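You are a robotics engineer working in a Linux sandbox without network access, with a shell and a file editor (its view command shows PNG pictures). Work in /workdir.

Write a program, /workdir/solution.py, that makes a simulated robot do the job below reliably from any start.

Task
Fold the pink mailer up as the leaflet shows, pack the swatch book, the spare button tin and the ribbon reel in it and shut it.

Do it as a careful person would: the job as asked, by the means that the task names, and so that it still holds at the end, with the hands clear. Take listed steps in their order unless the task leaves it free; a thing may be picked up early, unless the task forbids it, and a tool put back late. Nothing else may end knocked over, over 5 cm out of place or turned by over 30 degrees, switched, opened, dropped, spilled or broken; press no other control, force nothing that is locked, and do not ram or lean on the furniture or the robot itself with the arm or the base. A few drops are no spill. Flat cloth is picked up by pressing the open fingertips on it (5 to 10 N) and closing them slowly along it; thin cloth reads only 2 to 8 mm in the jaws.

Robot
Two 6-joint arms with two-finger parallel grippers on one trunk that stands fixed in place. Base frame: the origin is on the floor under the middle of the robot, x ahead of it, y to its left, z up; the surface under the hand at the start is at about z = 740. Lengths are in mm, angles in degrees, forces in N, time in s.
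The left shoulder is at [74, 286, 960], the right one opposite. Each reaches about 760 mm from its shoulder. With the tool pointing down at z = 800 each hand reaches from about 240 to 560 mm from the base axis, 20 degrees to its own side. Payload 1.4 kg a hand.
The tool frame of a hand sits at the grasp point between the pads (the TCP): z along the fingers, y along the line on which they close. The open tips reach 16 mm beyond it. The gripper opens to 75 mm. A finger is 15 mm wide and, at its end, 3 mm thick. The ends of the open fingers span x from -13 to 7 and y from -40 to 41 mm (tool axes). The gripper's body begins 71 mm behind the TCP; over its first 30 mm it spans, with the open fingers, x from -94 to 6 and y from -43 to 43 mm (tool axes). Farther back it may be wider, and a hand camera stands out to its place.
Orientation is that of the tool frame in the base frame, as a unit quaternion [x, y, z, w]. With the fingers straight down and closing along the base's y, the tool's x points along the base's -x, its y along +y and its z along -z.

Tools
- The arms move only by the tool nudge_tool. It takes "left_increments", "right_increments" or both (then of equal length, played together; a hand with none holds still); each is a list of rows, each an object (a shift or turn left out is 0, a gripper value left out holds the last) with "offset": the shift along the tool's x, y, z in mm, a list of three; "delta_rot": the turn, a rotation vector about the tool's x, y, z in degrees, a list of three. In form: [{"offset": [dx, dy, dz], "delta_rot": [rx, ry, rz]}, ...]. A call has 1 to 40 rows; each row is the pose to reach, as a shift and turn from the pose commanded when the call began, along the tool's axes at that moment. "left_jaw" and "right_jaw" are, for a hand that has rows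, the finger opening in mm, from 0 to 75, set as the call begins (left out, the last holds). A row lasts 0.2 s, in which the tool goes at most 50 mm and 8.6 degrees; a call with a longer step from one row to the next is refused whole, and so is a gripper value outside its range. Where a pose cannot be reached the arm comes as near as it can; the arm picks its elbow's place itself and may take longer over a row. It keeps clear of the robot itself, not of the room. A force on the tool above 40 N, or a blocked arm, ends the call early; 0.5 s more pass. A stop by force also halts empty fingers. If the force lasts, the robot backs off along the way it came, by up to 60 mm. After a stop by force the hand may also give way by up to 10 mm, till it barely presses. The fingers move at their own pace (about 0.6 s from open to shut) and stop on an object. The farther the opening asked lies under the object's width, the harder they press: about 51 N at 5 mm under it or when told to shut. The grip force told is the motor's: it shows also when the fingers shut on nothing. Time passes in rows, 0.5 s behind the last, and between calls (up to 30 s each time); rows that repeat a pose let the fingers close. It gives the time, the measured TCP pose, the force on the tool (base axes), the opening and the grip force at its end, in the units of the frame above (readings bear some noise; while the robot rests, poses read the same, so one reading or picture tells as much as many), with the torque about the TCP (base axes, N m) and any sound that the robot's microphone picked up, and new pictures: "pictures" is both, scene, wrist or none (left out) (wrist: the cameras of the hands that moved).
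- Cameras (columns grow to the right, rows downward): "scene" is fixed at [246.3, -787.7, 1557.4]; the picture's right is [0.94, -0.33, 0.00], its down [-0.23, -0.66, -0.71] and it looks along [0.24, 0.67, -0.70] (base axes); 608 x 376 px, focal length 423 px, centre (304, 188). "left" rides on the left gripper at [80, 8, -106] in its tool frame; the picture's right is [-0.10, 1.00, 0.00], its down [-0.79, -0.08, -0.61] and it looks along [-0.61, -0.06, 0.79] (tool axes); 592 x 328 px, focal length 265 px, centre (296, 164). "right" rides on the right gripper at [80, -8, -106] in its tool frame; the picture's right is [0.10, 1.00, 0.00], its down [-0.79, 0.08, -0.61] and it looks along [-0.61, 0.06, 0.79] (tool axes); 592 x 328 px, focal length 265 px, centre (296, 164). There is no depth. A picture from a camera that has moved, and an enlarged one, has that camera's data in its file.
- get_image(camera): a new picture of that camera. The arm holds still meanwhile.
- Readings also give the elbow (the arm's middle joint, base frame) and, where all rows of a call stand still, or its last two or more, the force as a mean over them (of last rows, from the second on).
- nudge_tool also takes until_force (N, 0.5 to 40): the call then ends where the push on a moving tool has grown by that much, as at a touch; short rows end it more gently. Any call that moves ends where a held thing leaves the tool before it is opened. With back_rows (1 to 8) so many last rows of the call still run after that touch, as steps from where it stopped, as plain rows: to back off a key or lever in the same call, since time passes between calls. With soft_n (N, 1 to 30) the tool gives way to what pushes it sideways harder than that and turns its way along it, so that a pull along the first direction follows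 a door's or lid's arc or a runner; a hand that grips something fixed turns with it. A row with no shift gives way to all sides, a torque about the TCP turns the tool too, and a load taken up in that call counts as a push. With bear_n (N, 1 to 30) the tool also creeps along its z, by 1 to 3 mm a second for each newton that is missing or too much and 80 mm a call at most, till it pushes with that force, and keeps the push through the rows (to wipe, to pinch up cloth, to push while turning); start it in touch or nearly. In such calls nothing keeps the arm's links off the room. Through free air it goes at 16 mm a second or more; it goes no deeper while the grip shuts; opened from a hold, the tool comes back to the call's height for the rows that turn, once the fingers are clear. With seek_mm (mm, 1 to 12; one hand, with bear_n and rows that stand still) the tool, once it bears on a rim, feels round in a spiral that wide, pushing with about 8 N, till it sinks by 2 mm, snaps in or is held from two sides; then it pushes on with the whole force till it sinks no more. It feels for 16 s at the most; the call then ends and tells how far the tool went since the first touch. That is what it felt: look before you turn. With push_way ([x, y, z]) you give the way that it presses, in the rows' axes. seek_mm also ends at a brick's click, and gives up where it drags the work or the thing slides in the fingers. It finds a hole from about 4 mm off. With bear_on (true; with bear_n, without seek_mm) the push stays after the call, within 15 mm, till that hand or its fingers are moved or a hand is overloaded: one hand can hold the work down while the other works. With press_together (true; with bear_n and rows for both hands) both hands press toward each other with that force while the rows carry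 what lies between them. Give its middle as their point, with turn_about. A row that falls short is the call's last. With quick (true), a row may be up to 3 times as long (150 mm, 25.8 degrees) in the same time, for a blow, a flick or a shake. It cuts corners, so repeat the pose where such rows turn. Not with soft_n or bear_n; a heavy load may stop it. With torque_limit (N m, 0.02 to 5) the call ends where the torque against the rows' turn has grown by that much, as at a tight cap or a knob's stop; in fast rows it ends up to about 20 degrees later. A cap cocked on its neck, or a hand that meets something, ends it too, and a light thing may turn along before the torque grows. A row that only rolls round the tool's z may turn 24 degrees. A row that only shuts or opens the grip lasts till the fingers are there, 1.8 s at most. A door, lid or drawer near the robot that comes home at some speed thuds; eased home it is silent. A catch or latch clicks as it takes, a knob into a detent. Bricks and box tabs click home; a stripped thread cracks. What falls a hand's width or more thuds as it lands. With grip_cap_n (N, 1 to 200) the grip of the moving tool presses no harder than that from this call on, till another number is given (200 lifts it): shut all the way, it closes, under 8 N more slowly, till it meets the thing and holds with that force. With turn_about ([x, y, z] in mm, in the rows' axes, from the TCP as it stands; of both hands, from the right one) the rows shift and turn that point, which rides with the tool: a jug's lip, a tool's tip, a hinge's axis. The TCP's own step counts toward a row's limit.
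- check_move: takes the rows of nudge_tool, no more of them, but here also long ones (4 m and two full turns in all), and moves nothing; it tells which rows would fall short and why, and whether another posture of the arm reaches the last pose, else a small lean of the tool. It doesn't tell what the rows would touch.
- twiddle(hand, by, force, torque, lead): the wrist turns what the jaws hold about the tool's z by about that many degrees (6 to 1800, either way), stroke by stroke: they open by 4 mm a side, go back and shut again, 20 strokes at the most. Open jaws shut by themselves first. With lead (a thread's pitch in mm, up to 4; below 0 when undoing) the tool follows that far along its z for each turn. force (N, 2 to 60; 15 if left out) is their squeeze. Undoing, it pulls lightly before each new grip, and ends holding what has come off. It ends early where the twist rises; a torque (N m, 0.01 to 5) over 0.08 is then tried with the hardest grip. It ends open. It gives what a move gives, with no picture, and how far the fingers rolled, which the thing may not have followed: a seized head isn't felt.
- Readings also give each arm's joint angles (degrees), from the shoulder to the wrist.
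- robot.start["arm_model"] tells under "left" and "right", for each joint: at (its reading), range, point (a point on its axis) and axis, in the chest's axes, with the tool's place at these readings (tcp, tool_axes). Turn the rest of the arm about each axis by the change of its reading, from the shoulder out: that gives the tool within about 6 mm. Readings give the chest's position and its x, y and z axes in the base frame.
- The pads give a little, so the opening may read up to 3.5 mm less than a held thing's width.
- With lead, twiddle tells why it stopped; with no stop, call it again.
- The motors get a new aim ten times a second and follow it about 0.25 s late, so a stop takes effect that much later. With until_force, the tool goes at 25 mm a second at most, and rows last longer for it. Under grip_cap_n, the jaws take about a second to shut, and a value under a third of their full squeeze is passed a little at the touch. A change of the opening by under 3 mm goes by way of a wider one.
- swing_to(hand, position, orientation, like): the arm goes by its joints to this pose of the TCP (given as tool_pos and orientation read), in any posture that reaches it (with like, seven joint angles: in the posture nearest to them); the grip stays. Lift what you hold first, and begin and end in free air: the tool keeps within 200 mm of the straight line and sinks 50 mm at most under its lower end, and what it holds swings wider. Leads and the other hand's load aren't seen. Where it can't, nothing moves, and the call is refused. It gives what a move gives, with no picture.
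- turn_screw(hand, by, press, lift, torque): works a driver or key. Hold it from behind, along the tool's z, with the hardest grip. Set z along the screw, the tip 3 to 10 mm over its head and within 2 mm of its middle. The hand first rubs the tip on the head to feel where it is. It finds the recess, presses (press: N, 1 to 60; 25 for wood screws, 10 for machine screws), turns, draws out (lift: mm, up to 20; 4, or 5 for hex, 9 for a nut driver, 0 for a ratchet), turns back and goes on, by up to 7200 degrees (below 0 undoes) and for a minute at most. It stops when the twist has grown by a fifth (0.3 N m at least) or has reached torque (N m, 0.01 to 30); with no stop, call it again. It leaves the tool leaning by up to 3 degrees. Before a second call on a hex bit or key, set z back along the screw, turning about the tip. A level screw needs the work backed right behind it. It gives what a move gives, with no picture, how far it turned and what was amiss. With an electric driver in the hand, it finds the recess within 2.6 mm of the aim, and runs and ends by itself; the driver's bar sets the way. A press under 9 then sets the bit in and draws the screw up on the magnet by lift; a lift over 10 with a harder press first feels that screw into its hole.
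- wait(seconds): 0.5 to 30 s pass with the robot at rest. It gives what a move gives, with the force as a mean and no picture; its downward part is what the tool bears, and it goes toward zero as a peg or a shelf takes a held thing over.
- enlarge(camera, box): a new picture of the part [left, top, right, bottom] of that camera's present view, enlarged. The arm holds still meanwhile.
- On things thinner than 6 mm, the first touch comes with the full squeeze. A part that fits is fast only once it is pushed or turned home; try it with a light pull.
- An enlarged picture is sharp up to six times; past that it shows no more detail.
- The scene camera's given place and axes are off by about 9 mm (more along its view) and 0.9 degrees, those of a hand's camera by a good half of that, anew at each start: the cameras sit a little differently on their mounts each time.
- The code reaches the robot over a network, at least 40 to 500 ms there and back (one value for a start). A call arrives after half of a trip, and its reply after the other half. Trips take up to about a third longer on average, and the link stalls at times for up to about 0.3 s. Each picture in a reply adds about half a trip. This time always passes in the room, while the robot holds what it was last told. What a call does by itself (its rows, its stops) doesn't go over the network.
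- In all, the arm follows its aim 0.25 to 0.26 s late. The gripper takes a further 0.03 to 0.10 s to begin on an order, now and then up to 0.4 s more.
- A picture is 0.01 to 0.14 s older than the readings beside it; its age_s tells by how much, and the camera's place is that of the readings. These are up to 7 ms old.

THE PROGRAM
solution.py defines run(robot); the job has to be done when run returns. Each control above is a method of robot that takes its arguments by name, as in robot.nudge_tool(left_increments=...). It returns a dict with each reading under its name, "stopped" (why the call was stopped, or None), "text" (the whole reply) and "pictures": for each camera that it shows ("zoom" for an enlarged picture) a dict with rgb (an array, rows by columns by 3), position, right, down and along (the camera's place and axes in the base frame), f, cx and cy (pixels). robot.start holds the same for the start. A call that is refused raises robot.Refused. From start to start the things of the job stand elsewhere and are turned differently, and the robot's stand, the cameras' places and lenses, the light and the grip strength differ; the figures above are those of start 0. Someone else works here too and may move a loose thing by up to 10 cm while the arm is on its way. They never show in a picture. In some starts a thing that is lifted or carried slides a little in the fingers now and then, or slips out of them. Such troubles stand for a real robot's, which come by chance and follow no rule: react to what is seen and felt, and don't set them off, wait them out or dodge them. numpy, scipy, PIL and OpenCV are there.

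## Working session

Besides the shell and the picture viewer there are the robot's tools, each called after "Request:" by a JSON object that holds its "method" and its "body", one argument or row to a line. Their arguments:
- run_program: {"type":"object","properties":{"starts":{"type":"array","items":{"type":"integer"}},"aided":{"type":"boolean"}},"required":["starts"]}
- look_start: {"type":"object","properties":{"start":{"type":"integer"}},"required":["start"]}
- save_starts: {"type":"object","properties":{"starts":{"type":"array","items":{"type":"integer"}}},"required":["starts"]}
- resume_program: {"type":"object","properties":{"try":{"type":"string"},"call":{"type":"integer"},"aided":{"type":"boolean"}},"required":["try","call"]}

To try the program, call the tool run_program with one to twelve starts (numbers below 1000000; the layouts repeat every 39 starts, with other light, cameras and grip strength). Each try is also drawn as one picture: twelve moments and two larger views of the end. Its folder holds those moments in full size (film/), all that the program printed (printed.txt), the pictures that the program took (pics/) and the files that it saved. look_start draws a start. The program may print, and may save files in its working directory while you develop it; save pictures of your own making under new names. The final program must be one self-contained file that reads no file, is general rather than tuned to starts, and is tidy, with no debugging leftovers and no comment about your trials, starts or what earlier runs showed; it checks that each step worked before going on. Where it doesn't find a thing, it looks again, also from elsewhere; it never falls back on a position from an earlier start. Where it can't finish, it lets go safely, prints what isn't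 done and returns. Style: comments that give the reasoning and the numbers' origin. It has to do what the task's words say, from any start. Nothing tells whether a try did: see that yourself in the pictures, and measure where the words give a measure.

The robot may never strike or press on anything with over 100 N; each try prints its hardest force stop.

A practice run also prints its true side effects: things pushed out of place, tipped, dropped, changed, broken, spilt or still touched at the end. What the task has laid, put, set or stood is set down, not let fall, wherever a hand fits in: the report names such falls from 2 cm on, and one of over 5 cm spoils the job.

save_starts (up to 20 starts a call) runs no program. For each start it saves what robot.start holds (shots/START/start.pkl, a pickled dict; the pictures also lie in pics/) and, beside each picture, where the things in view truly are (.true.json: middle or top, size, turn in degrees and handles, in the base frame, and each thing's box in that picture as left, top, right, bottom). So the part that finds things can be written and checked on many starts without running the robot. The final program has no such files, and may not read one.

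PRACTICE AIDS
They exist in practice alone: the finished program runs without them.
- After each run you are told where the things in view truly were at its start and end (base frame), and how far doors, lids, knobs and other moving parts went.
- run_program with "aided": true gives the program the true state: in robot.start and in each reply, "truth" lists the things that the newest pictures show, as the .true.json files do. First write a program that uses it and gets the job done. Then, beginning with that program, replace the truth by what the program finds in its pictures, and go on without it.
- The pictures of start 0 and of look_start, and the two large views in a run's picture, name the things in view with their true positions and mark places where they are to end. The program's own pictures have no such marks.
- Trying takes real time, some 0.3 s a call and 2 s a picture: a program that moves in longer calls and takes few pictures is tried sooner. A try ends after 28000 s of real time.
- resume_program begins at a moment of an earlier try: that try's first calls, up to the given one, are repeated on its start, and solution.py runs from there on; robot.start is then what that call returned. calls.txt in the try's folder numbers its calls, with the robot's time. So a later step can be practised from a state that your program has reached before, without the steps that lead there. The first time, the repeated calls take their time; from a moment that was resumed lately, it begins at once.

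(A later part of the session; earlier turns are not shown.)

```bash
cd /workdir; ls; wc -l src/*.py dev/*.py
```

```text
bak
dev
pics
runs
shots
solution.py
src
start0
    76 src/a_geom.py
   172 src/b_arm.py
   140 src/c_motion.py
    62 src/d_blank.py
   227 src/e1_vision.py
   161 src/e2_calibrate.py
   117 src/e3_things.py
    29 src/e4_look.py
   469 src/f_ops.py
   185 src/g_items.py
   172 src/h_push.py
     2 dev/build.py
    16 dev/cal1.py
    36 dev/cal2.py
  1810 dev/core.py
    55 dev/dry.py
     6 dev/ed.py
    11 dev/err.py
   102 dev/exp.py
    45 dev/expcal.py
    13 dev/fric.py
    21 dev/geom.py
     7 dev/gn.py
    20 dev/harness.py
    10 dev/layouts.py
    94 dev/lib0.py
    69 dev/model0.py
    18 dev/mont.py
    15 dev/over.py
    10 dev/pk.py
    55 dev/plan.py
    16 dev/rect.py
    12 dev/rect2.py
    17 dev/sheet.py
    30 dev/show.py
    19 dev/t1.py
    19 dev/t2.py
     7 dev/t3.py
    27 dev/tipfit.py
    16 dev/tips.py
    22 dev/tmpl.py
    10 dev/truebox.py
    88 dev/viz.py
  4508 total
```

```bash
cd /workdir; cat src/a_geom.py src/b_arm.py
```

```text
import math
import re

import cv2
import numpy as np
from scipy.spatial.transform import Rotation

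# ---------------------------------------------------------------- geometry helpers

EX, EY, EZ = np.eye(3)


def rot(vector):
    """Rotation matrix of a rotation vector in degrees."""
    return cv2.Rodrigues(np.radians(np.asarray(vector, float)))[0]


def rotvec(matrix):
    return np.degrees(Rotation.from_matrix(matrix[:3, :3]).as_rotvec())


def pose(matrix=None, origin=(0, 0, 0)):
    out = np.eye(4)
    if matrix is not None:
        out[:3, :3] = matrix
    out[:3, 3] = origin
    return out


def inverse(frame):
    return pose(frame[:3, :3].T, -frame[:3, :3].T @ frame[:3, 3])


def apply(frame, points):
    return np.asarray(points, float) @ frame[:3, :3].T + frame[:3, 3]


def shifted(frame, shift):
    return pose(frame[:3, :3], frame[:3, 3] + shift)


def turn_about(point, vector):
    matrix = rot(vector)
    return pose(matrix, point - matrix @ point)


def unit(vector):
    vector = np.asarray(vector, float)
    return vector / np.linalg.norm(vector, axis=-1, keepdims=True)


def wrap(angle):
    return (angle + 180) % 360 - 180


def sind(angle):
    return math.sin(math.radians(angle))


def cosd(angle):
    return math.cos(math.radians(angle))


def between(first, second, share):
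    step = rotvec(first[:3, :3].T @ second[:3, :3])
    return pose(first[:3, :3] @ rot(share * step), first[:3, 3] + share * (second[:3, 3] - first[:3, 3]))


def distance(first, second):
    """How far two poses lie apart: (mm, degrees)."""
    return (np.linalg.norm(first[:3, 3] - second[:3, 3]),
            np.linalg.norm(rotvec(first[:3, :3].T @ second[:3, :3])))


class Trouble(Exception):
    """A step did not work and cannot be mended."""


# ---------------------------------------------------------------- arm model

# Link lengths and joint ranges are those of robot.start["arm_model"].
SIDES = {"left": 1, "right": -1}
JOINT_RANGE = np.array([[-148, 173], [-88, 118], [22, 175], [-88, 88], [2, 178], [-118, 118.]])
UPPER_ARM, FOREARM, FOREARM_RISE, WRIST, HAND, HAND_OFFSET = 264, 245, 60, 74, 166.3, 44
TOOL_AT_ZERO = np.array([[0, 0, 1.], [0, 1, 0], [-1, 0, 0]])
DOWN = np.diag([-1., 1, -1])
TIP = 16                                    # the fingertips reach this far beyond the TCP
# Degrees by which friction keeps each joint behind its aim, and the joints' stiffness in N mm a degree.
FRICTION_LAG = np.array([0.25, 0.6, 0.55, 0.35, 0.42, 0.42])
STIFFNESS = np.radians([80e3, 80e3, 80e3, 10e3, 10e3, 10e3])
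# One sigma of what is unknown of an arm: joint zeros (deg), camera mount (deg, mm), sag (deg a N m),
# play under gravity (deg), link lengths (mm), stand (deg, mm), play behind the last motion (deg).
ARM_SIGMA = np.r_[0.7, 0.8, 1.2, 4, 2, 4, [0.5] * 3, [3.5] * 3, 0.07, 0.2, 0.5, 0.8, 0.06, 0.1, 0.15, 0.15,
                  [2] * 3, 0.4, 0.6, 0.2, 12, 6, 3, [0.06] * 6]
PLAY = np.array([0.15, 0.05, 0.02, 0.05, 0.1, 0.1])
# The stand that carries the arms, with the margin that the robot keeps from it (found with check_move).
STAND_X, STAND_Z = 160, 860
OWN_ARM = 80                                # the camera stays this far from the middle of its own shoulder and upper arm
# Balls (tool x, y, z, radius) that cover the camera, the gripper's body and the wrist.
HAND_BALLS = np.array([[87, 0, -115, 24], [-75, 30, -80, 20], [-75, -30, -80, 20], [-15, 30, -80, 20],
                       [-15, -30, -80, 20], [-44, 0, -115, 38], [-44, 0, -166, 48]])


def chain(side, q, stretch=(0, 0, 0)):
    """Tool pose, and a point on and the direction of each joint's axis."""
    foot = np.array([60, 300. * side, 960])
    turned = rot([0, 0, -side * q[0]])
    shoulder = foot + 20 * turned[:, 0]
    across = turned[:, 1]
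    elbow = shoulder + turned @ rot([0, q[1], 0]) @ [0, 0, UPPER_ARM + stretch[0]]
    wrist = elbow + turned @ rot([0, q[1] + q[2] - 90, 0]) @ [FOREARM + stretch[1], 0, FOREARM_RISE]
    pitched = turned @ rot([0, q[1] + q[2] + q[3] - 90, 0])
    knuckle = wrist + (WRIST + stretch[2]) * pitched[:, 0]
    hand = pitched @ rot([0, 0, side * (q[4] - 90)]) @ rot([-side * q[5], 0, 0])
    tool = pose(hand @ TOOL_AT_ZERO, knuckle + hand @ [HAND, 0, -HAND_OFFSET])
    return (tool, np.array([foot, shoulder, elbow, wrist, knuckle, knuckle]),
            np.array([-side * EZ, across, across, across, side * pitched[:, 2], -side * hand[:, 0]]))


def joints_for(side, tool):
    """Joint angles for a tool pose (elbow up), and the room left to the nearest limit (below 0: out of reach)."""
    knuckle = tool[:3, 3] - HAND * tool[:3, 2] - HAND_OFFSET * tool[:3, 0] - [60, 300 * side, 960]
    azimuth = math.atan2(knuckle[1], knuckle[0])
    hand = rot([0, 0, -math.degrees(azimuth)]) @ tool[:3, :3] @ TOOL_AT_ZERO.T
    yaw = math.asin(max(-1, min(1, hand[1, 0])))
    pitch = (math.atan2(-hand[2, 0], hand[0, 0]) + math.pi / 2) % (2 * math.pi) - math.pi / 2
    roll = math.atan2(-hand[1, 2], hand[1, 1])
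    out = math.hypot(knuckle[0], knuckle[1]) - 20 - WRIST * math.cos(pitch)
    up = knuckle[2] + WRIST * math.sin(pitch)
    reach, lower = math.hypot(out, up), math.hypot(FOREARM, FOREARM_RISE)
    bend = math.acos(max(-1, min(1, (reach ** 2 - UPPER_ARM ** 2 - lower ** 2) / (2 * UPPER_ARM * lower))))
    shoulder = math.atan2(out, up) - math.atan2(lower * math.sin(bend), UPPER_ARM + lower * math.cos(bend))
    elbow = bend + math.atan2(FOREARM_RISE, FOREARM)
    q = np.degrees([-side * azimuth, shoulder, elbow, pitch - shoulder - elbow + math.pi / 2,
                    math.pi / 2 + side * yaw, -side * roll])
    room = min((q - JOINT_RANGE[:, 0]).min(), (JOINT_RANGE[:, 1] - q).min())
    return q, room - max(0, reach - UPPER_ARM - lower)


def gravity_torque(side, q):
    """Rough torque of the links' weight on each joint in N m; only its course with the posture matters."""
    tool, at, axes = chain(side, q)
    centres = np.array([(at[1] + at[2]) / 2, (at[2] + at[3]) / 2, (at[3] + at[4]) / 2,
                        at[4] + 20 * tool[:3, 2], at[4] + 80 * tool[:3, 2]])
    weights = 9.81e-3 * np.array([1.5, 1.0, 0.45, 0.4, 0.7])
    levers = np.array([weights[j - 1:] @ (centres[j - 1:] - at[j]) for j in range(1, 5)])
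    return axes[1:5, 1] * levers[:, 0] - axes[1:5, 0] * levers[:, 1]


def true_pose(side, q, errors, way=0, load=None):
    """Where the tool really is at the motor angles q, if the arm has these errors (see ARM_SIGMA)."""
    load = gravity_torque(side, q) if load is None else load
    real = q + errors[:6] + (errors[29:35] - PLAY) * way
    real[1:5] += errors[12:16] * load + errors[16:20] * np.tanh(load / 0.15)
    stand = shifted(turn_about(np.array([60, 300. * side, 960]), errors[23:26]), errors[26:29])
    return stand @ chain(side, real, errors[20:23])[0]


def camera_mount(side, errors):
    """The hand camera (x right, y down, z along) in the tool frame: the stated mount plus its error."""
    along = unit([-0.609, -0.060 * side, 0.791])
    right = unit([-0.098 * side, 0.995, 0])
    stated = pose(np.c_[right, np.cross(along, right), along], [79.6, 7.8 * side, -106])
    return stated @ pose(rot(errors[6:9]), errors[9:12])


def hand_pose(tip, yaw=0, lean=(0, 0), finger=(0, 0)):
    """Tool pose that has the point `finger` (tool x, y) of the fingers' end at `tip`.

    At yaw 0 the camera is on the -x side; lean is the way (x, y) and the angle by which the wrist leans over.
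    """
    axes = rot([-lean[1], lean[0], 0]) @ rot([0, 0, yaw]) @ DOWN
    return pose(axes, np.asarray(tip, float) - axes @ [finger[0], finger[1], TIP])


class Arm:
    """One arm: what it was told, what it reads, and the errors that turn readings into true poses."""

    def __init__(self, name, reading):
        self.name, self.side, self.end = name, SIDES[name], name[0].upper()
        self.errors = np.zeros(len(ARM_SIGMA))
        self.read(reading)
        self.aim = self.q.copy()            # the joint angles of the commanded pose
        self.goal = self.q.copy()           # the same without the lead that makes up for friction
        self.way = np.zeros(6)              # the way each joint went last
        self.push = np.zeros(3)             # the force with which the fingertips are meant to push
        self.jaw = self.opening

    def read(self, reading):
        stated = pose(Rotation.from_quat(reading[self.name + "_orientation"]).as_matrix(),
                      reading[self.name + "_tool_pos"])
        self.q = joints_for(self.side, stated)[0]
        self.opening = reading[self.name + "_opening"]
        self.joints = list(reading[self.name + "_joint angles"])

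    def pose_at(self, q):
        return true_pose(self.side, q, self.errors)

    @property
    def pose(self):
        return true_pose(self.side, self.q, self.errors, self.way)

    @property
    def tip(self):
        return apply(self.pose, [0, 0, TIP])

    @property
    def target(self):
        return self.pose_at(self.goal - self.give(self.goal - self.give(self.goal, self.push), self.push))

    def solve(self, tool):
        """Motor angles that truly bring the tool to this pose, and their room."""
        stated = tool
        for _ in range(3):
            stated = stated @ inverse(self.pose_at(joints_for(self.side, stated)[0])) @ tool
        return joints_for(self.side, stated)

    def room(self, tool, push=(0, 0, 0)):
        """How much room a pose leaves: degrees to the joints' ends, or half the mm to the robot's own body."""
        q, room = self.solve(tool)
        q = q + self.give(q, push)
        stated, at, _ = chain(self.side, q)
        room = min(room, (q - JOINT_RANGE[:, 0]).min(), (JOINT_RANGE[:, 1] - q).min())
        for frame in (tool, stated):
            balls = np.r_[apply(frame, HAND_BALLS[:, :3]), [at[3]]]
            gaps = np.hypot(np.maximum(balls[:, 0] - STAND_X, 0), np.maximum(balls[:, 2] - STAND_Z, 0))
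            room = min(room, (gaps - np.r_[HAND_BALLS[:, 3], 45]).min() / 2)
        own = np.linspace([at[0] - 80 * EZ, at[1]], [at[0], at[2]], 6).reshape(-1, 3)
        return min(room, (np.linalg.norm(own - apply(stated, HAND_BALLS[0, :3]), axis=1).min() - OWN_ARM) / 2)

    def give(self, q, force):
        """By how many degrees the soft joints give when the fingertips push with this force."""
        tool, at, axes = chain(self.side, q)
        return np.cross(axes, apply(tool, [0, 0, TIP]) - at) @ force / STIFFNESS

    def force_for(self, shift):
        """The force under which the fingertips give by this shift."""
        tool, at, axes = chain(self.side, self.q)
        levers = np.cross(axes, apply(tool, [0, 0, TIP]) - at)
        return np.linalg.solve(np.radians(levers.T / STIFFNESS) @ levers, shift)

    def force(self):
        """The force with which the fingertips push, from how far the joints stand off their aim."""
        tool, at, axes = chain(self.side, self.q)
        levers = np.radians(np.cross(axes, apply(tool, [0, 0, TIP]) - at))
        scale = np.radians(1) * STIFFNESS
        return np.linalg.lstsq(levers / (scale * FRICTION_LAG)[:, None], (self.goal - self.q) / FRICTION_LAG,
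                               rcond=None)[0]
```

```bash
cd /workdir; cat src/c_motion.py src/d_blank.py
```

```text
# ---------------------------------------------------------------- moving

class Robot:
    """Both arms, moved along paths of true poses."""

    def __init__(self, robot):
        self.robot = robot
        self.arms = {name: Arm(name, robot.start) for name in SIDES}
        self.left, self.right = self.arms["left"], self.arms["right"]
        self.sounds = []
        self.box, self.angles = None, {}    # the mailer's frame and its hinges' angles, as far as they are known

    def other(self, arm):
        return self.left if arm is self.right else self.right

    def call(self, tool, **arguments):
        reply = getattr(self.robot, tool)(**arguments)
        if "left_tool_pos" in reply:
            for arm in self.arms.values():
                arm.read(reply)
        self.sounds += [str(value) for key, value in reply.items() if key == "heard"]
        return reply

    def line(self, arm, stations, step=25, turn=6, push=(0, 0, 0)):
        """Joint angles for rows along straight lines through these poses, while the push grows to `push`.

        A station is a pose, or a pose with a push of its own.
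        """
        rows, last = [], arm.target
        for station in stations:
            goal, force = station if isinstance(station, tuple) else (station, push)
            force = np.asarray(force, float)
            far, angle = distance(last, goal)
            q = arm.solve(goal)[0]
            far += distance(chain(arm.side, q + arm.give(q, force - arm.push))[0], chain(arm.side, q)[0])[0]
            count = max(1, math.ceil(max(far / step, angle / turn) - 1e-3))
            for share in np.arange(1, count + 1) / count:
                q, room = arm.solve(between(last, goal, share))
                if room < 1:
                    raise Trouble(f"the {arm.name} hand cannot reach {np.round(goal[:3, 3])}")
                rows.append(q + arm.give(q, arm.push + share * (force - arm.push)))
            last, arm.push = goal, force
        return rows

    def lead(self, rows):
        """For each arm rows of (goal, aim, way): the aim is ahead of the goal by each joint's friction lag."""
        led, parts = {}, 1
        for arm, path in rows.items():
            states = [(arm.goal, arm.aim, arm.way)]
            for q in path:
                way = np.clip(states[-1][2] + (q - states[-1][0]) / 0.15, -1, 1)
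                states.append((q, q + FRICTION_LAG * way, way))
            tools = [chain(arm.side, aim)[0] for _, aim, _ in states]
            # A row may go 50 mm and 8.6 degrees; longer ones are split.
            parts = np.maximum(parts, np.ceil((np.array(list(map(distance, tools, tools[1:]))) / [47, 8.2]).max(1)))
            led[arm] = np.array(states)
        return {arm: [row for k, count in enumerate(parts) for row in np.linspace(*states[k:k + 2], int(count) + 1)[1:]]
                for arm, states in led.items()}

    def play(self, rows, jaws=None, rest=0, **options):
        """Send rows of joint angles, {arm: rows}."""
        jaws = jaws or {}
        rows = {**{arm: [arm.goal] for arm in jaws}, **rows}
        count = max(map(len, rows.values())) + rest
        rows = self.lead({arm: path + path[-1:] * (count - len(path)) for arm, path in rows.items()})
        resumed = 0
        while any(rows.values()):
            arguments = dict(options)
            for arm, path in rows.items():
                back, steps = inverse(chain(arm.side, arm.aim)[0]), []
                for arm.goal, arm.aim, arm.way in path[:40]:
                    step = back @ chain(arm.side, arm.aim)[0]
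                    steps.append({"offset": step[:3, 3].tolist(), "delta_rot": rotvec(step).tolist()})
                arguments[arm.name + "_increments"] = steps
                if arm in jaws:
                    arm.jaw = arguments[arm.name + "_jaw"] = float(jaws[arm])
            reply = self.call("nudge_tool", **arguments)
            stop = reply["stopped"] or next((key for key in reply if "out of reach" in key), None)
            if not stop:
                rows = {arm: path[40:] for arm, path in rows.items()}
                continue
            row = re.search(r"row (\d+)", stop)
            done = int(row.group(1)) - 1 if row else 0
            rows = {arm: [goal for goal, _, _ in rows[arm][min(done, len(rows[arm]) - 1):]] if arm in rows
                    else [arm.goal] for arm in self.arms.values()}
            for arm in rows:
                self.take_stock(arm)
            resumed += 1
            if "held thing left" not in stop or resumed > 4:
                for arm in rows:
                    arm.push = np.zeros(3)
                raise Trouble("a move ended early: " + stop)
            # Card that snaps away from the fingers reads as a lost hold: go on, the caller checks what it holds.
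            count = max(map(len, rows.values()))
            rows = self.lead({arm: list(np.linspace(arm.q, path[0], 5)[1:]) + path + path[-1:] * (count - len(path))
                              for arm, path in rows.items()})

    def take_stock(self, arm):
        """A stop changes the commanded poses of both arms by an unknown amount. An absolute order makes it known."""
        arm.aim, arm.goal, arm.way = arm.q.copy(), arm.q.copy(), np.zeros(6)
        tool = chain(arm.side, arm.aim)[0]
        self.call("swing_to", hand=arm.name, position=tool[:3, 3].tolist(), like=arm.joints,
                  orientation=Rotation.from_matrix(tool[:3, :3]).as_quat().tolist())

    def move(self, arm, *stations, step=25, turn=6, jaw=None, rest=0, push=(0, 0, 0), **options):
        self.play({arm: self.line(arm, stations, step, turn, push)}, None if jaw is None else {arm: jaw}, rest, **options)

    def grip(self, arm, jaw, **options):
        self.play({}, {arm: jaw}, rest=3, **options)

    def swing(self, arm, goal, **options):
        q, room = arm.solve(goal)
        if room < 1:
            raise Trouble(f"the {arm.name} hand cannot reach {np.round(goal[:3, 3])}")
        far = distance(arm.target, goal)
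        count = int(max(np.abs(q - arm.goal).max() / 4.5, far[0] / 30, far[1] / 6)) + 1
        self.play({arm: [arm.goal + (q - arm.goal) * (k + 1) / count for k in range(count)]}, **options)

    def press_on(self, arm, goal, limit, slack=1.5, tries=3):
        """Push harder, up to `limit` N, until the soft arm has really brought the fingertips to this pose."""
        for _ in range(tries):
            short = apply(goal, [0, 0, TIP]) - arm.tip
            if np.linalg.norm(short) < slack:
                return True
            push = arm.push + arm.force_for(short)
            self.move(arm, goal, step=5, push=push * min(1, limit / np.linalg.norm(push)))
        return np.linalg.norm(apply(goal, [0, 0, TIP]) - arm.tip) < slack

    def rise(self, arm, height):
        """Straight up, or as near to that as the arm reaches, till the fingertips are this high over the table."""
        target = arm.target
        up = max(0, TABLE + height - apply(target, [0, 0, TIP])[2])
        home = unit(([60, 300 * arm.side, 0] - target[:3, 3]) * [1, 1, 0])
        goals = [shifted(target, up * (EZ + slope * home)) for slope in (0, 0.2, 0.5, 1)]
        self.move(arm, next((goal for goal in goals if arm.room(goal) > 2), goals[-1]))

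    def park(self, arm):
        self.swing(arm, hand_pose([330, 400 * arm.side, 930], -35 * arm.side))


# ---------------------------------------------------------------- the mailer

# The mailer's frame: origin in the middle of the floor's card, x to the right wall, y to the lid, z up.
# All measures are those of the die-cut blank, in mm.
TABLE = 740
CARD = 2.8
HALF_X, HALF_Y, HEIGHT = 93.2, 56.5, 73


class Panel:
    def __init__(self, parent, pivot, axis, outline):
        self.parent = parent
        self.pivot, self.axis = np.array([*pivot, 0.]), np.array([*axis, 0.])
        self.outline = np.array(outline, float)     # counter-clockwise, as it lies in the flat blank


def make_panels():
    def mirrored(half):
        return half + [(-x, y) for x, y in half[::-1]]

    panels = {
        "floor": Panel(None, (0, 0), (0, 0), mirrored([(93.2, -56.5), (93.2, 56.5)])),
        "front": Panel("floor", (0, -56.5), (-1, 0),
                       mirrored([(0.1, -118.3), (7.8, -121.5), (11, -129.3), (90.7, -129.3), (90.7, -56.5)])),
        "back": Panel("floor", (0, 56.5), (1, 0), mirrored([(90.6, 56.5), (90.6, 129.6)])),
        "lid": Panel("back", (0, 129.6), (1, 0), mirrored([(83, 129.6), (83, 239.2)])),
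        "tuck": Panel("lid", (0, 239.2), (1, 0), mirrored(
            [(77.7, 239.2), (77.7, 283.5), (76, 291.8), (71.3, 299), (64.2, 303.9), (55.8, 305.6)])),
    }
    ear = [(90, 59.8), (138.9, 59.8), (142.9, 63.8), (142.9, 111.5), (117.5, 125.7), (90, 127.4)]
    for end, sign in (("R", 1), ("L", -1)):
        for name, parent, outline in (
                ("back ear", "back", ear),
                ("front ear", "front", [(x, -y) for x, y in ear[::-1]]),
                ("outer", "floor", [(93.2, -56.3), (98.2, -57.9), (166.4, -57.9), (166.4, 57.9), (98.2, 57.9),
                                    (93.2, 56.3)]),
                ("top", "outer " + end, [(166.4, -53.9), (173.2, -53.9), (173.2, 53.9), (166.4, 53.9)]),
                ("inner", "top " + end, [(173.2, -53.9), (245, -50.6), (245, 50.6), (173.2, 53.9)]),
                ("wing", "lid", [(82, 132.2), (92.3, 133.6), (103.4, 137.6), (115.9, 145.4), (132.5, 161.1),
                                 (146.4, 178.5), (146.4, 210), (82, 232.8)])):
            panels[f"{name} {end}"] = Panel(parent, (sign * outline[0][0], 0), (0, -sign),
                                            [(sign * x, y) for x, y in outline][::sign])
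    return panels


PANELS = make_panels()
HINGES = [name for name in PANELS if name != "floor"]


def panel_frames(angles):
    """For each panel the map from its place in the flat blank to its place when folded by these angles."""
    frames = {"floor": np.eye(4)}
    for name in HINGES:
        panel = PANELS[name]
        frames[name] = frames[panel.parent] @ turn_about(panel.pivot, panel.axis * angles.get(name, 0))
    return frames


def box_pose(x, y, yaw):
    return pose(rot([0, 0, yaw]), [x, y, TABLE + CARD / 2])
```

```bash
cd /workdir; cat src/e1_vision.py src/e4_look.py
```

```text
# ---------------------------------------------------------------- pictures

CELL = 4                                    # mm of the table in one cell of a view from above
GRID = np.stack(np.meshgrid(np.arange(100., 900, CELL), np.arange(-660., 720, CELL), TABLE, indexing="ij"), -1)[:, :, 0]


def pinkness(rgb):
    """About 0.11 on the card and 0 on wood or anything grey, in warm light as in cold."""
    return (rgb[..., 0] + rgb[..., 2] - 2 * rgb[..., 1]) / (rgb.sum(-1) + 30)


def blueness(rgb):
    """About -0.14 on the wood and 0 on the card, also where the red channel is burnt out."""
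    return (rgb[..., 2] - rgb[..., 1]) / (rgb[..., 2] + rgb[..., 1] + 20)


class View:
    """A picture, and the camera's pose by the present knowledge of the arm's errors."""

    def __init__(self, picture, arm=None):
        self.rgb = picture["rgb"].astype(np.float32)
        self.focal, self.centre = picture["f"], np.array([picture["cx"], picture["cy"]]) - 0.5
        self.camera = pose(np.c_[picture["right"], picture["down"], picture["along"]], picture["position"])
        self.arm, self.classes = arm, None
        self.open = np.ones(self.rgb.shape[:2], np.float32)         # 1 where the own hand is not in the way
        if arm:
            self.q, self.way = arm.q.copy(), arm.way.copy()
            self.update()
            self.mask_hand(arm.opening / 2)

    def update(self):
        self.hand = true_pose(self.arm.side, self.q, self.arm.errors, self.way)
        self.camera = self.hand @ camera_mount(self.arm.side, self.arm.errors)

    def mask_hand(self, half):
        """Each finger is a wedge that is 24 mm thick and 86 mm wide where it meets the gripper's body."""
        hulls = [[(x, sign * (half + y), z) for z, back, thick in ((TIP + 4, -9, 7), (-68, -84, 30))
                  for x in (back, 10) for y in (-4, thick)] for sign in (1, -1)]
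        hulls.append([(x, y, z) for x in (-94, 8) for y in (-50, 50) for z in (-62, -95)])
        for hull in hulls:
            corners = self.project(apply(self.hand, hull))
            cv2.fillConvexPoly(self.open, cv2.convexHull(np.round(corners).astype(np.int32)), 0)

    def project(self, points):
        local = apply(inverse(self.camera), points)
        return np.where(local[..., 2:] > 1, local[..., :2] / np.maximum(local[..., 2:], 1) * self.focal + self.centre, -99)

    def sample(self, image, points):
        """An image's values at a table of points in the room; 0 outside the picture."""
        return cv2.remap(image, self.project(points).astype(np.float32), None, cv2.INTER_LINEAR)

    def evidence(self):
        """For each pixel 1 on card, -1 on wood and 0 on anything else."""
        rgb = cv2.blur(self.rgb, (3, 3))
        pink, blue, lit = pinkness(rgb), blueness(rgb), rgb[..., 1] > 45
        card = lit & (pink < 0.24) & ((pink > 0.06) | (pink > 0.02) & (blue > -0.04) & (rgb[..., 1] > 190))
        wood = lit & (pink < 0.045) & (blue < -0.07)
        return self.open * (card.astype(np.float32) - wood)


# ---------------------------------------------------------------- finding the mailer in pictures

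def draw_blank(scale, size, yaw=0):
    """The flat blank with each panel's number (from 1), at `scale` mm a cell, its origin in the middle."""
    image = np.zeros((2 * size + 1, 2 * size + 1), np.uint8)
    for number, panel in enumerate(PANELS.values(), 1):
        corners = panel.outline @ rot([0, 0, yaw])[:2, :2].T / scale + size
        cv2.fillPoly(image, [np.round(corners[:, ::-1] * 16).astype(np.int32)], number, shift=4)
    return image


PANEL_MAP = draw_blank(0.5, 640)


def panel_at(points):
    cells = np.clip(np.round(points[..., :2] * 2) + 640, 0, 1280).astype(int)
    return PANEL_MAP[cells[..., 0], cells[..., 1]]


def make_rim(step=4):
    """Points on all panels' outlines: panel number, place, outward direction, and whether the card is cut there."""
    rim = []
    for number, panel in enumerate(PANELS.values(), 1):
        for start, end in zip(panel.outline, np.roll(panel.outline, -1, axis=0)):
            count = int(np.linalg.norm(end - start) / step)
            way = unit(end - start)
            rim += [(number, *(start + (end - start) * (k + 0.5) / count), 0, way[1], -way[0], 0) for k in range(count)]
    rim = np.array(rim)
    return rim[:, 0].astype(int), rim[:, 1:4], rim[:, 4:], panel_at(rim[:, 1:4] + rim[:, 4:]) == 0


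RIM_PANEL, RIM, RIM_OUT, RIM_CUT = make_rim()
OUTLINE = RIM[RIM_CUT & (panel_at(RIM + 7 * RIM_OUT) == 0)]


def carried_by(hinge):
    """Which points of the rim turn with this hinge."""
    def hangs_on(name):
        return name is not None and (name == hinge or hangs_on(PANELS[name].parent))

    return np.array([False] + [hangs_on(name) for name in PANELS])[RIM_PANEL]


CARRIED = {name: carried_by(name) for name in HINGES}


def match_blank(views, yaws=range(-180, 180, 5)):
    """Where the flat blank fits best into these views of the table, and the share of it that they bear out."""
    seen = np.array([view.sample(view.evidence(), GRID) for view in views])
    size, best = 90, (-1, None)
    evidence = np.pad(seen.sum(0) / np.maximum(np.abs(seen).sum(0), 1), size)
    for yaw in yaws:
        card = (draw_blank(CELL, size, yaw) > 0).astype(np.float32)
        pattern = 2 * card - cv2.dilate(card, np.ones((21, 21)))            # card inside, 40 mm of table round it
        _, score, _, (column, row) = cv2.minMaxLoc(cv2.matchTemplate(evidence, pattern, cv2.TM_CCORR))
        if score / np.abs(pattern).sum() > best[0]:
            best = score / np.abs(pattern).sum(), box_pose(*GRID[row, column, :2], yaw)
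    return best[1], best[0]


def card_depth(frames, eye, points):
    """How far along each line from the eye (0) through a point (1) the first card lies; inf if there is none."""
    depth = np.full(points.shape[:-1], np.inf)
    for number, frame in enumerate(frames, 1):
        start = (eye - frame[:3, 3]) @ frame[:3, :3]
        rays = (points - eye) @ frame[:3, :3]
        share = -start[2] / np.where(rays[..., 2] == 0, 1e-9, rays[..., 2])
        hit = (share > 0) & (share < depth) & (panel_at(start + share[..., None] * rays) == number)
        depth[hit] = share[hit]
    return depth


def placed_panels(box, angles):
    return np.array([box @ frame for frame in panel_frames(angles).values()])


def trace_edges(view, pink, frames, reach):
    """Look for the pink faces' edges within `reach` pixels of where the model has them.

    Gives the numbers of the rim's points that should show, their places, the direction of the search (scaled
    to pixels a mm), by how many pixels the edge lies farther out, and whether there was one.
    """
    eye, own = view.camera[:3, 3], frames[RIM_PANEL - 1]
    points = np.einsum("nij,nj->ni", own[:, :3, :3], RIM) + own[:, :3, 3]
    outward, normal = np.einsum("nij,nj->ni", own[:, :3, :3], RIM_OUT), own[:, :3, 2]
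    face = normal * np.sign(((eye - points) * normal).sum(1))[:, None] * CARD / 2
    points += face
    pixel = np.linalg.norm(points - eye, axis=1)[:, None] / view.focal
    across = unit(np.cross(np.cross(normal, outward), points - eye))
    across *= np.sign((across * outward).sum(1))[:, None]
    cut_width = -2 * (face * across).sum(1) / pixel[:, 0]
    before, inside, outside, lower = card_depth(
        frames, eye, np.array([points, points - 3 * pixel * across, points + 5 * pixel * across,
                               points - 2 * face + 0.5 * outward]))
    # An edge shows against the room, or against more card if the grey corrugation of the cut lies between.
    shows = (before > 0.99) & (inside < np.inf) & ((outside == np.inf) | RIM_CUT & (cut_width > 1.5) & (lower > 1))
    shows &= view.sample(view.open, points[:, None] + (pixel * across)[:, None] * [[-4], [4]]).min(1) > 0.99
    index = np.flatnonzero(shows)
    if not len(index):
        return index, points[index], across[index], np.zeros(0), np.zeros(0, bool)
    steps = np.arange(-reach - 5, reach + 5.1, 0.5)
    line = points[index, None] + (pixel * across)[index, None] * steps[:, None]
    values, light = view.sample(pink, line), view.sample(view.rgb[..., 1] * view.open, line)
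    fall = values[:, 8:-12] - values[:, 12:-8]
    # What is dark right behind an edge is a hand in front of the card; what is dark before it is not card.
    lit = (light[:, 20:] > 0.35 * light[:, 6:-14]) & (light[:, 6:-14] > 40) & (values[:, 5:-15] > 0.035)
    rating = fall * lit * (1 - 0.3 * np.abs(steps[10:-10]) / reach)
    best, rows = 1 + rating[:, 1:-1].argmax(1), np.arange(len(index))
    early, peak, late = (fall[rows, best + k] for k in (-1, 0, 1))
    offset = steps[10 + best] + np.clip((late - early) / np.maximum(2 * peak - early - late, 1e-6) / 4, -0.25, 0.25)
    return index, points[index], (across / pixel)[index], offset, rating[rows, best] > 0.025


class Fit:
    """The mailer's place, some of its hinges and the cameras' poses, drawn onto the edges in the pictures.

    `loose` is how well the place (mm, deg), the cameras (deg, mm) and each hinge (deg) are known before.
    """

    def __init__(self, views, box, angles, loose, reaches):
        hinges = [name for name in loose if name in HINGES]
        sigma = np.r_[np.repeat(loose["box"], (2, 1)), [loose[name] for name in hinges],
                      np.tile(np.repeat(loose["camera"], 3), len(views))]
        first = 3 + len(hinges)
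        pinks, stated = [pinkness(view.rgb) for view in views], [view.camera for view in views]
        x = np.zeros(len(sigma))
        self.box, self.angles = box, dict(angles)
        for reach in reaches:
            frames = placed_panels(self.box, self.angles)
            named = dict(zip(PANELS, frames))
            blocks, traced = [], []
            for k, (view, pink) in enumerate(zip(views, pinks)):
                index, points, across, offset, found = trace_edges(view, pink, frames, reach)

                def turning(centre):
                    return np.radians(np.cross(points - centre, across))

                block = np.zeros((len(index), len(sigma)))
                block[:, :3] = np.c_[across[:, :2], turning(self.box[:3, 3])[:, 2]]
                for column, name in enumerate(hinges, 3):
                    frame, panel = named[name], PANELS[name]
                    block[:, column] = turning(apply(frame, panel.pivot)) @ frame[:3, :3] @ panel.axis * CARRIED[name][index]
                block[:, first + 6 * k:first + 6 * k + 6] = -np.c_[turning(view.camera[:3, 3]), across]
                blocks.append(block)
                traced.append((index, offset, found))
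            slopes = np.concatenate(blocks) * sigma
            index, offset, found = map(np.concatenate, zip(*traced))
            step = np.zeros(len(sigma))
            for width in (reach / 2, reach / 4, reach / 6):
                # Neighbouring points share their errors, so each counts as if it were off by 1.5 pixels.
                weight = found / (1 + ((offset - slopes @ step) / max(width, 0.7)) ** 2) / 1.5 ** 2
                information = slopes.T @ (slopes * weight[:, None]) + np.eye(len(sigma))
                step = np.linalg.solve(information, slopes.T @ (weight * offset) - x / sigma)
            x += step * sigma
            self.box = pose(rot([0, 0, x[2]]) @ box[:3, :3], box[:3, 3] + [x[0], x[1], 0])
            self.angles.update({name: angles.get(name, 0) + turn for name, turn in zip(hinges, x[3:])})
            for view, camera, change in zip(views, stated, x[first:].reshape(-1, 6)):
                view.camera = pose(rot(change[:3]) @ camera[:3, :3], camera[:3, 3] + change[3:])
        self.cameras = [view.camera for view in views]
        for view, camera in zip(views, stated):
            view.camera = camera
        self.covariance = np.linalg.inv(information) * np.outer(sigma, sigma)
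        self.doubt = dict(zip(["x", "y", "yaw"] + hinges, np.sqrt(np.diag(self.covariance))))
        self.index, self.met = index, found & (np.abs(offset - slopes @ step) < 1.2)
        self.share = self.met.sum() / max(len(index), 1)


# ---------------------------------------------------------------- looking at the mailer while it is folded

def rim_at(box, angles):
    frames = placed_panels(box, angles)[RIM_PANEL - 1]
    return np.einsum("nij,nj->ni", frames[:, :3, :3], RIM) + frames[:, :3, 3]


class Watcher(Looker):
    def look_at(self, arm, hinges, far):
        """A picture from the hand's own side, with these panels in its upper half, which the fingers leave free."""
        moving = np.any([CARRIED[name] for name in hinges] or [RIM_PANEL == 1], axis=0)
        target = (rim_at(self.box, self.angles)[moving].mean(0) + self.box[:3, 3] + 30 * EZ) / 2
        spot = np.array([320, self.box[1, 3] + far * arm.side, TABLE + 220])
        x, y, z = target - spot
        # The camera is 80 mm beside and 122 mm over the fingertips, and looks 37 degrees off the fingers' line.
        lean = math.degrees(math.atan2(math.hypot(x, y) + 80, 122 - z)) - 37 - 12
        yaw = np.clip(math.degrees(math.atan2(y, x)), -64, 64)
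        hands = [hand_pose(spot, yaw, -lean * unit([x, y]) - [back, 0]) for back in (0, 7, 14, 21)]
        self.move(arm, max(hands, key=lambda hand: min(arm.room(hand), 12)), step=32, turn=7, rest=2)
        view = self.picture(arm)
        size = np.array(view.rgb.shape[1::-1])
        corner = np.clip(view.project(target) - size / 4, 0, size / 2)
        reply = self.call("enlarge", camera=arm.name, box=np.r_[corner, corner + size / 2].astype(int).tolist())
        return view, View(reply["pictures"]["zoom"], arm)

    def look(self, arm, *hinges, far=290):
        self.look_at(arm, hinges, far)
```

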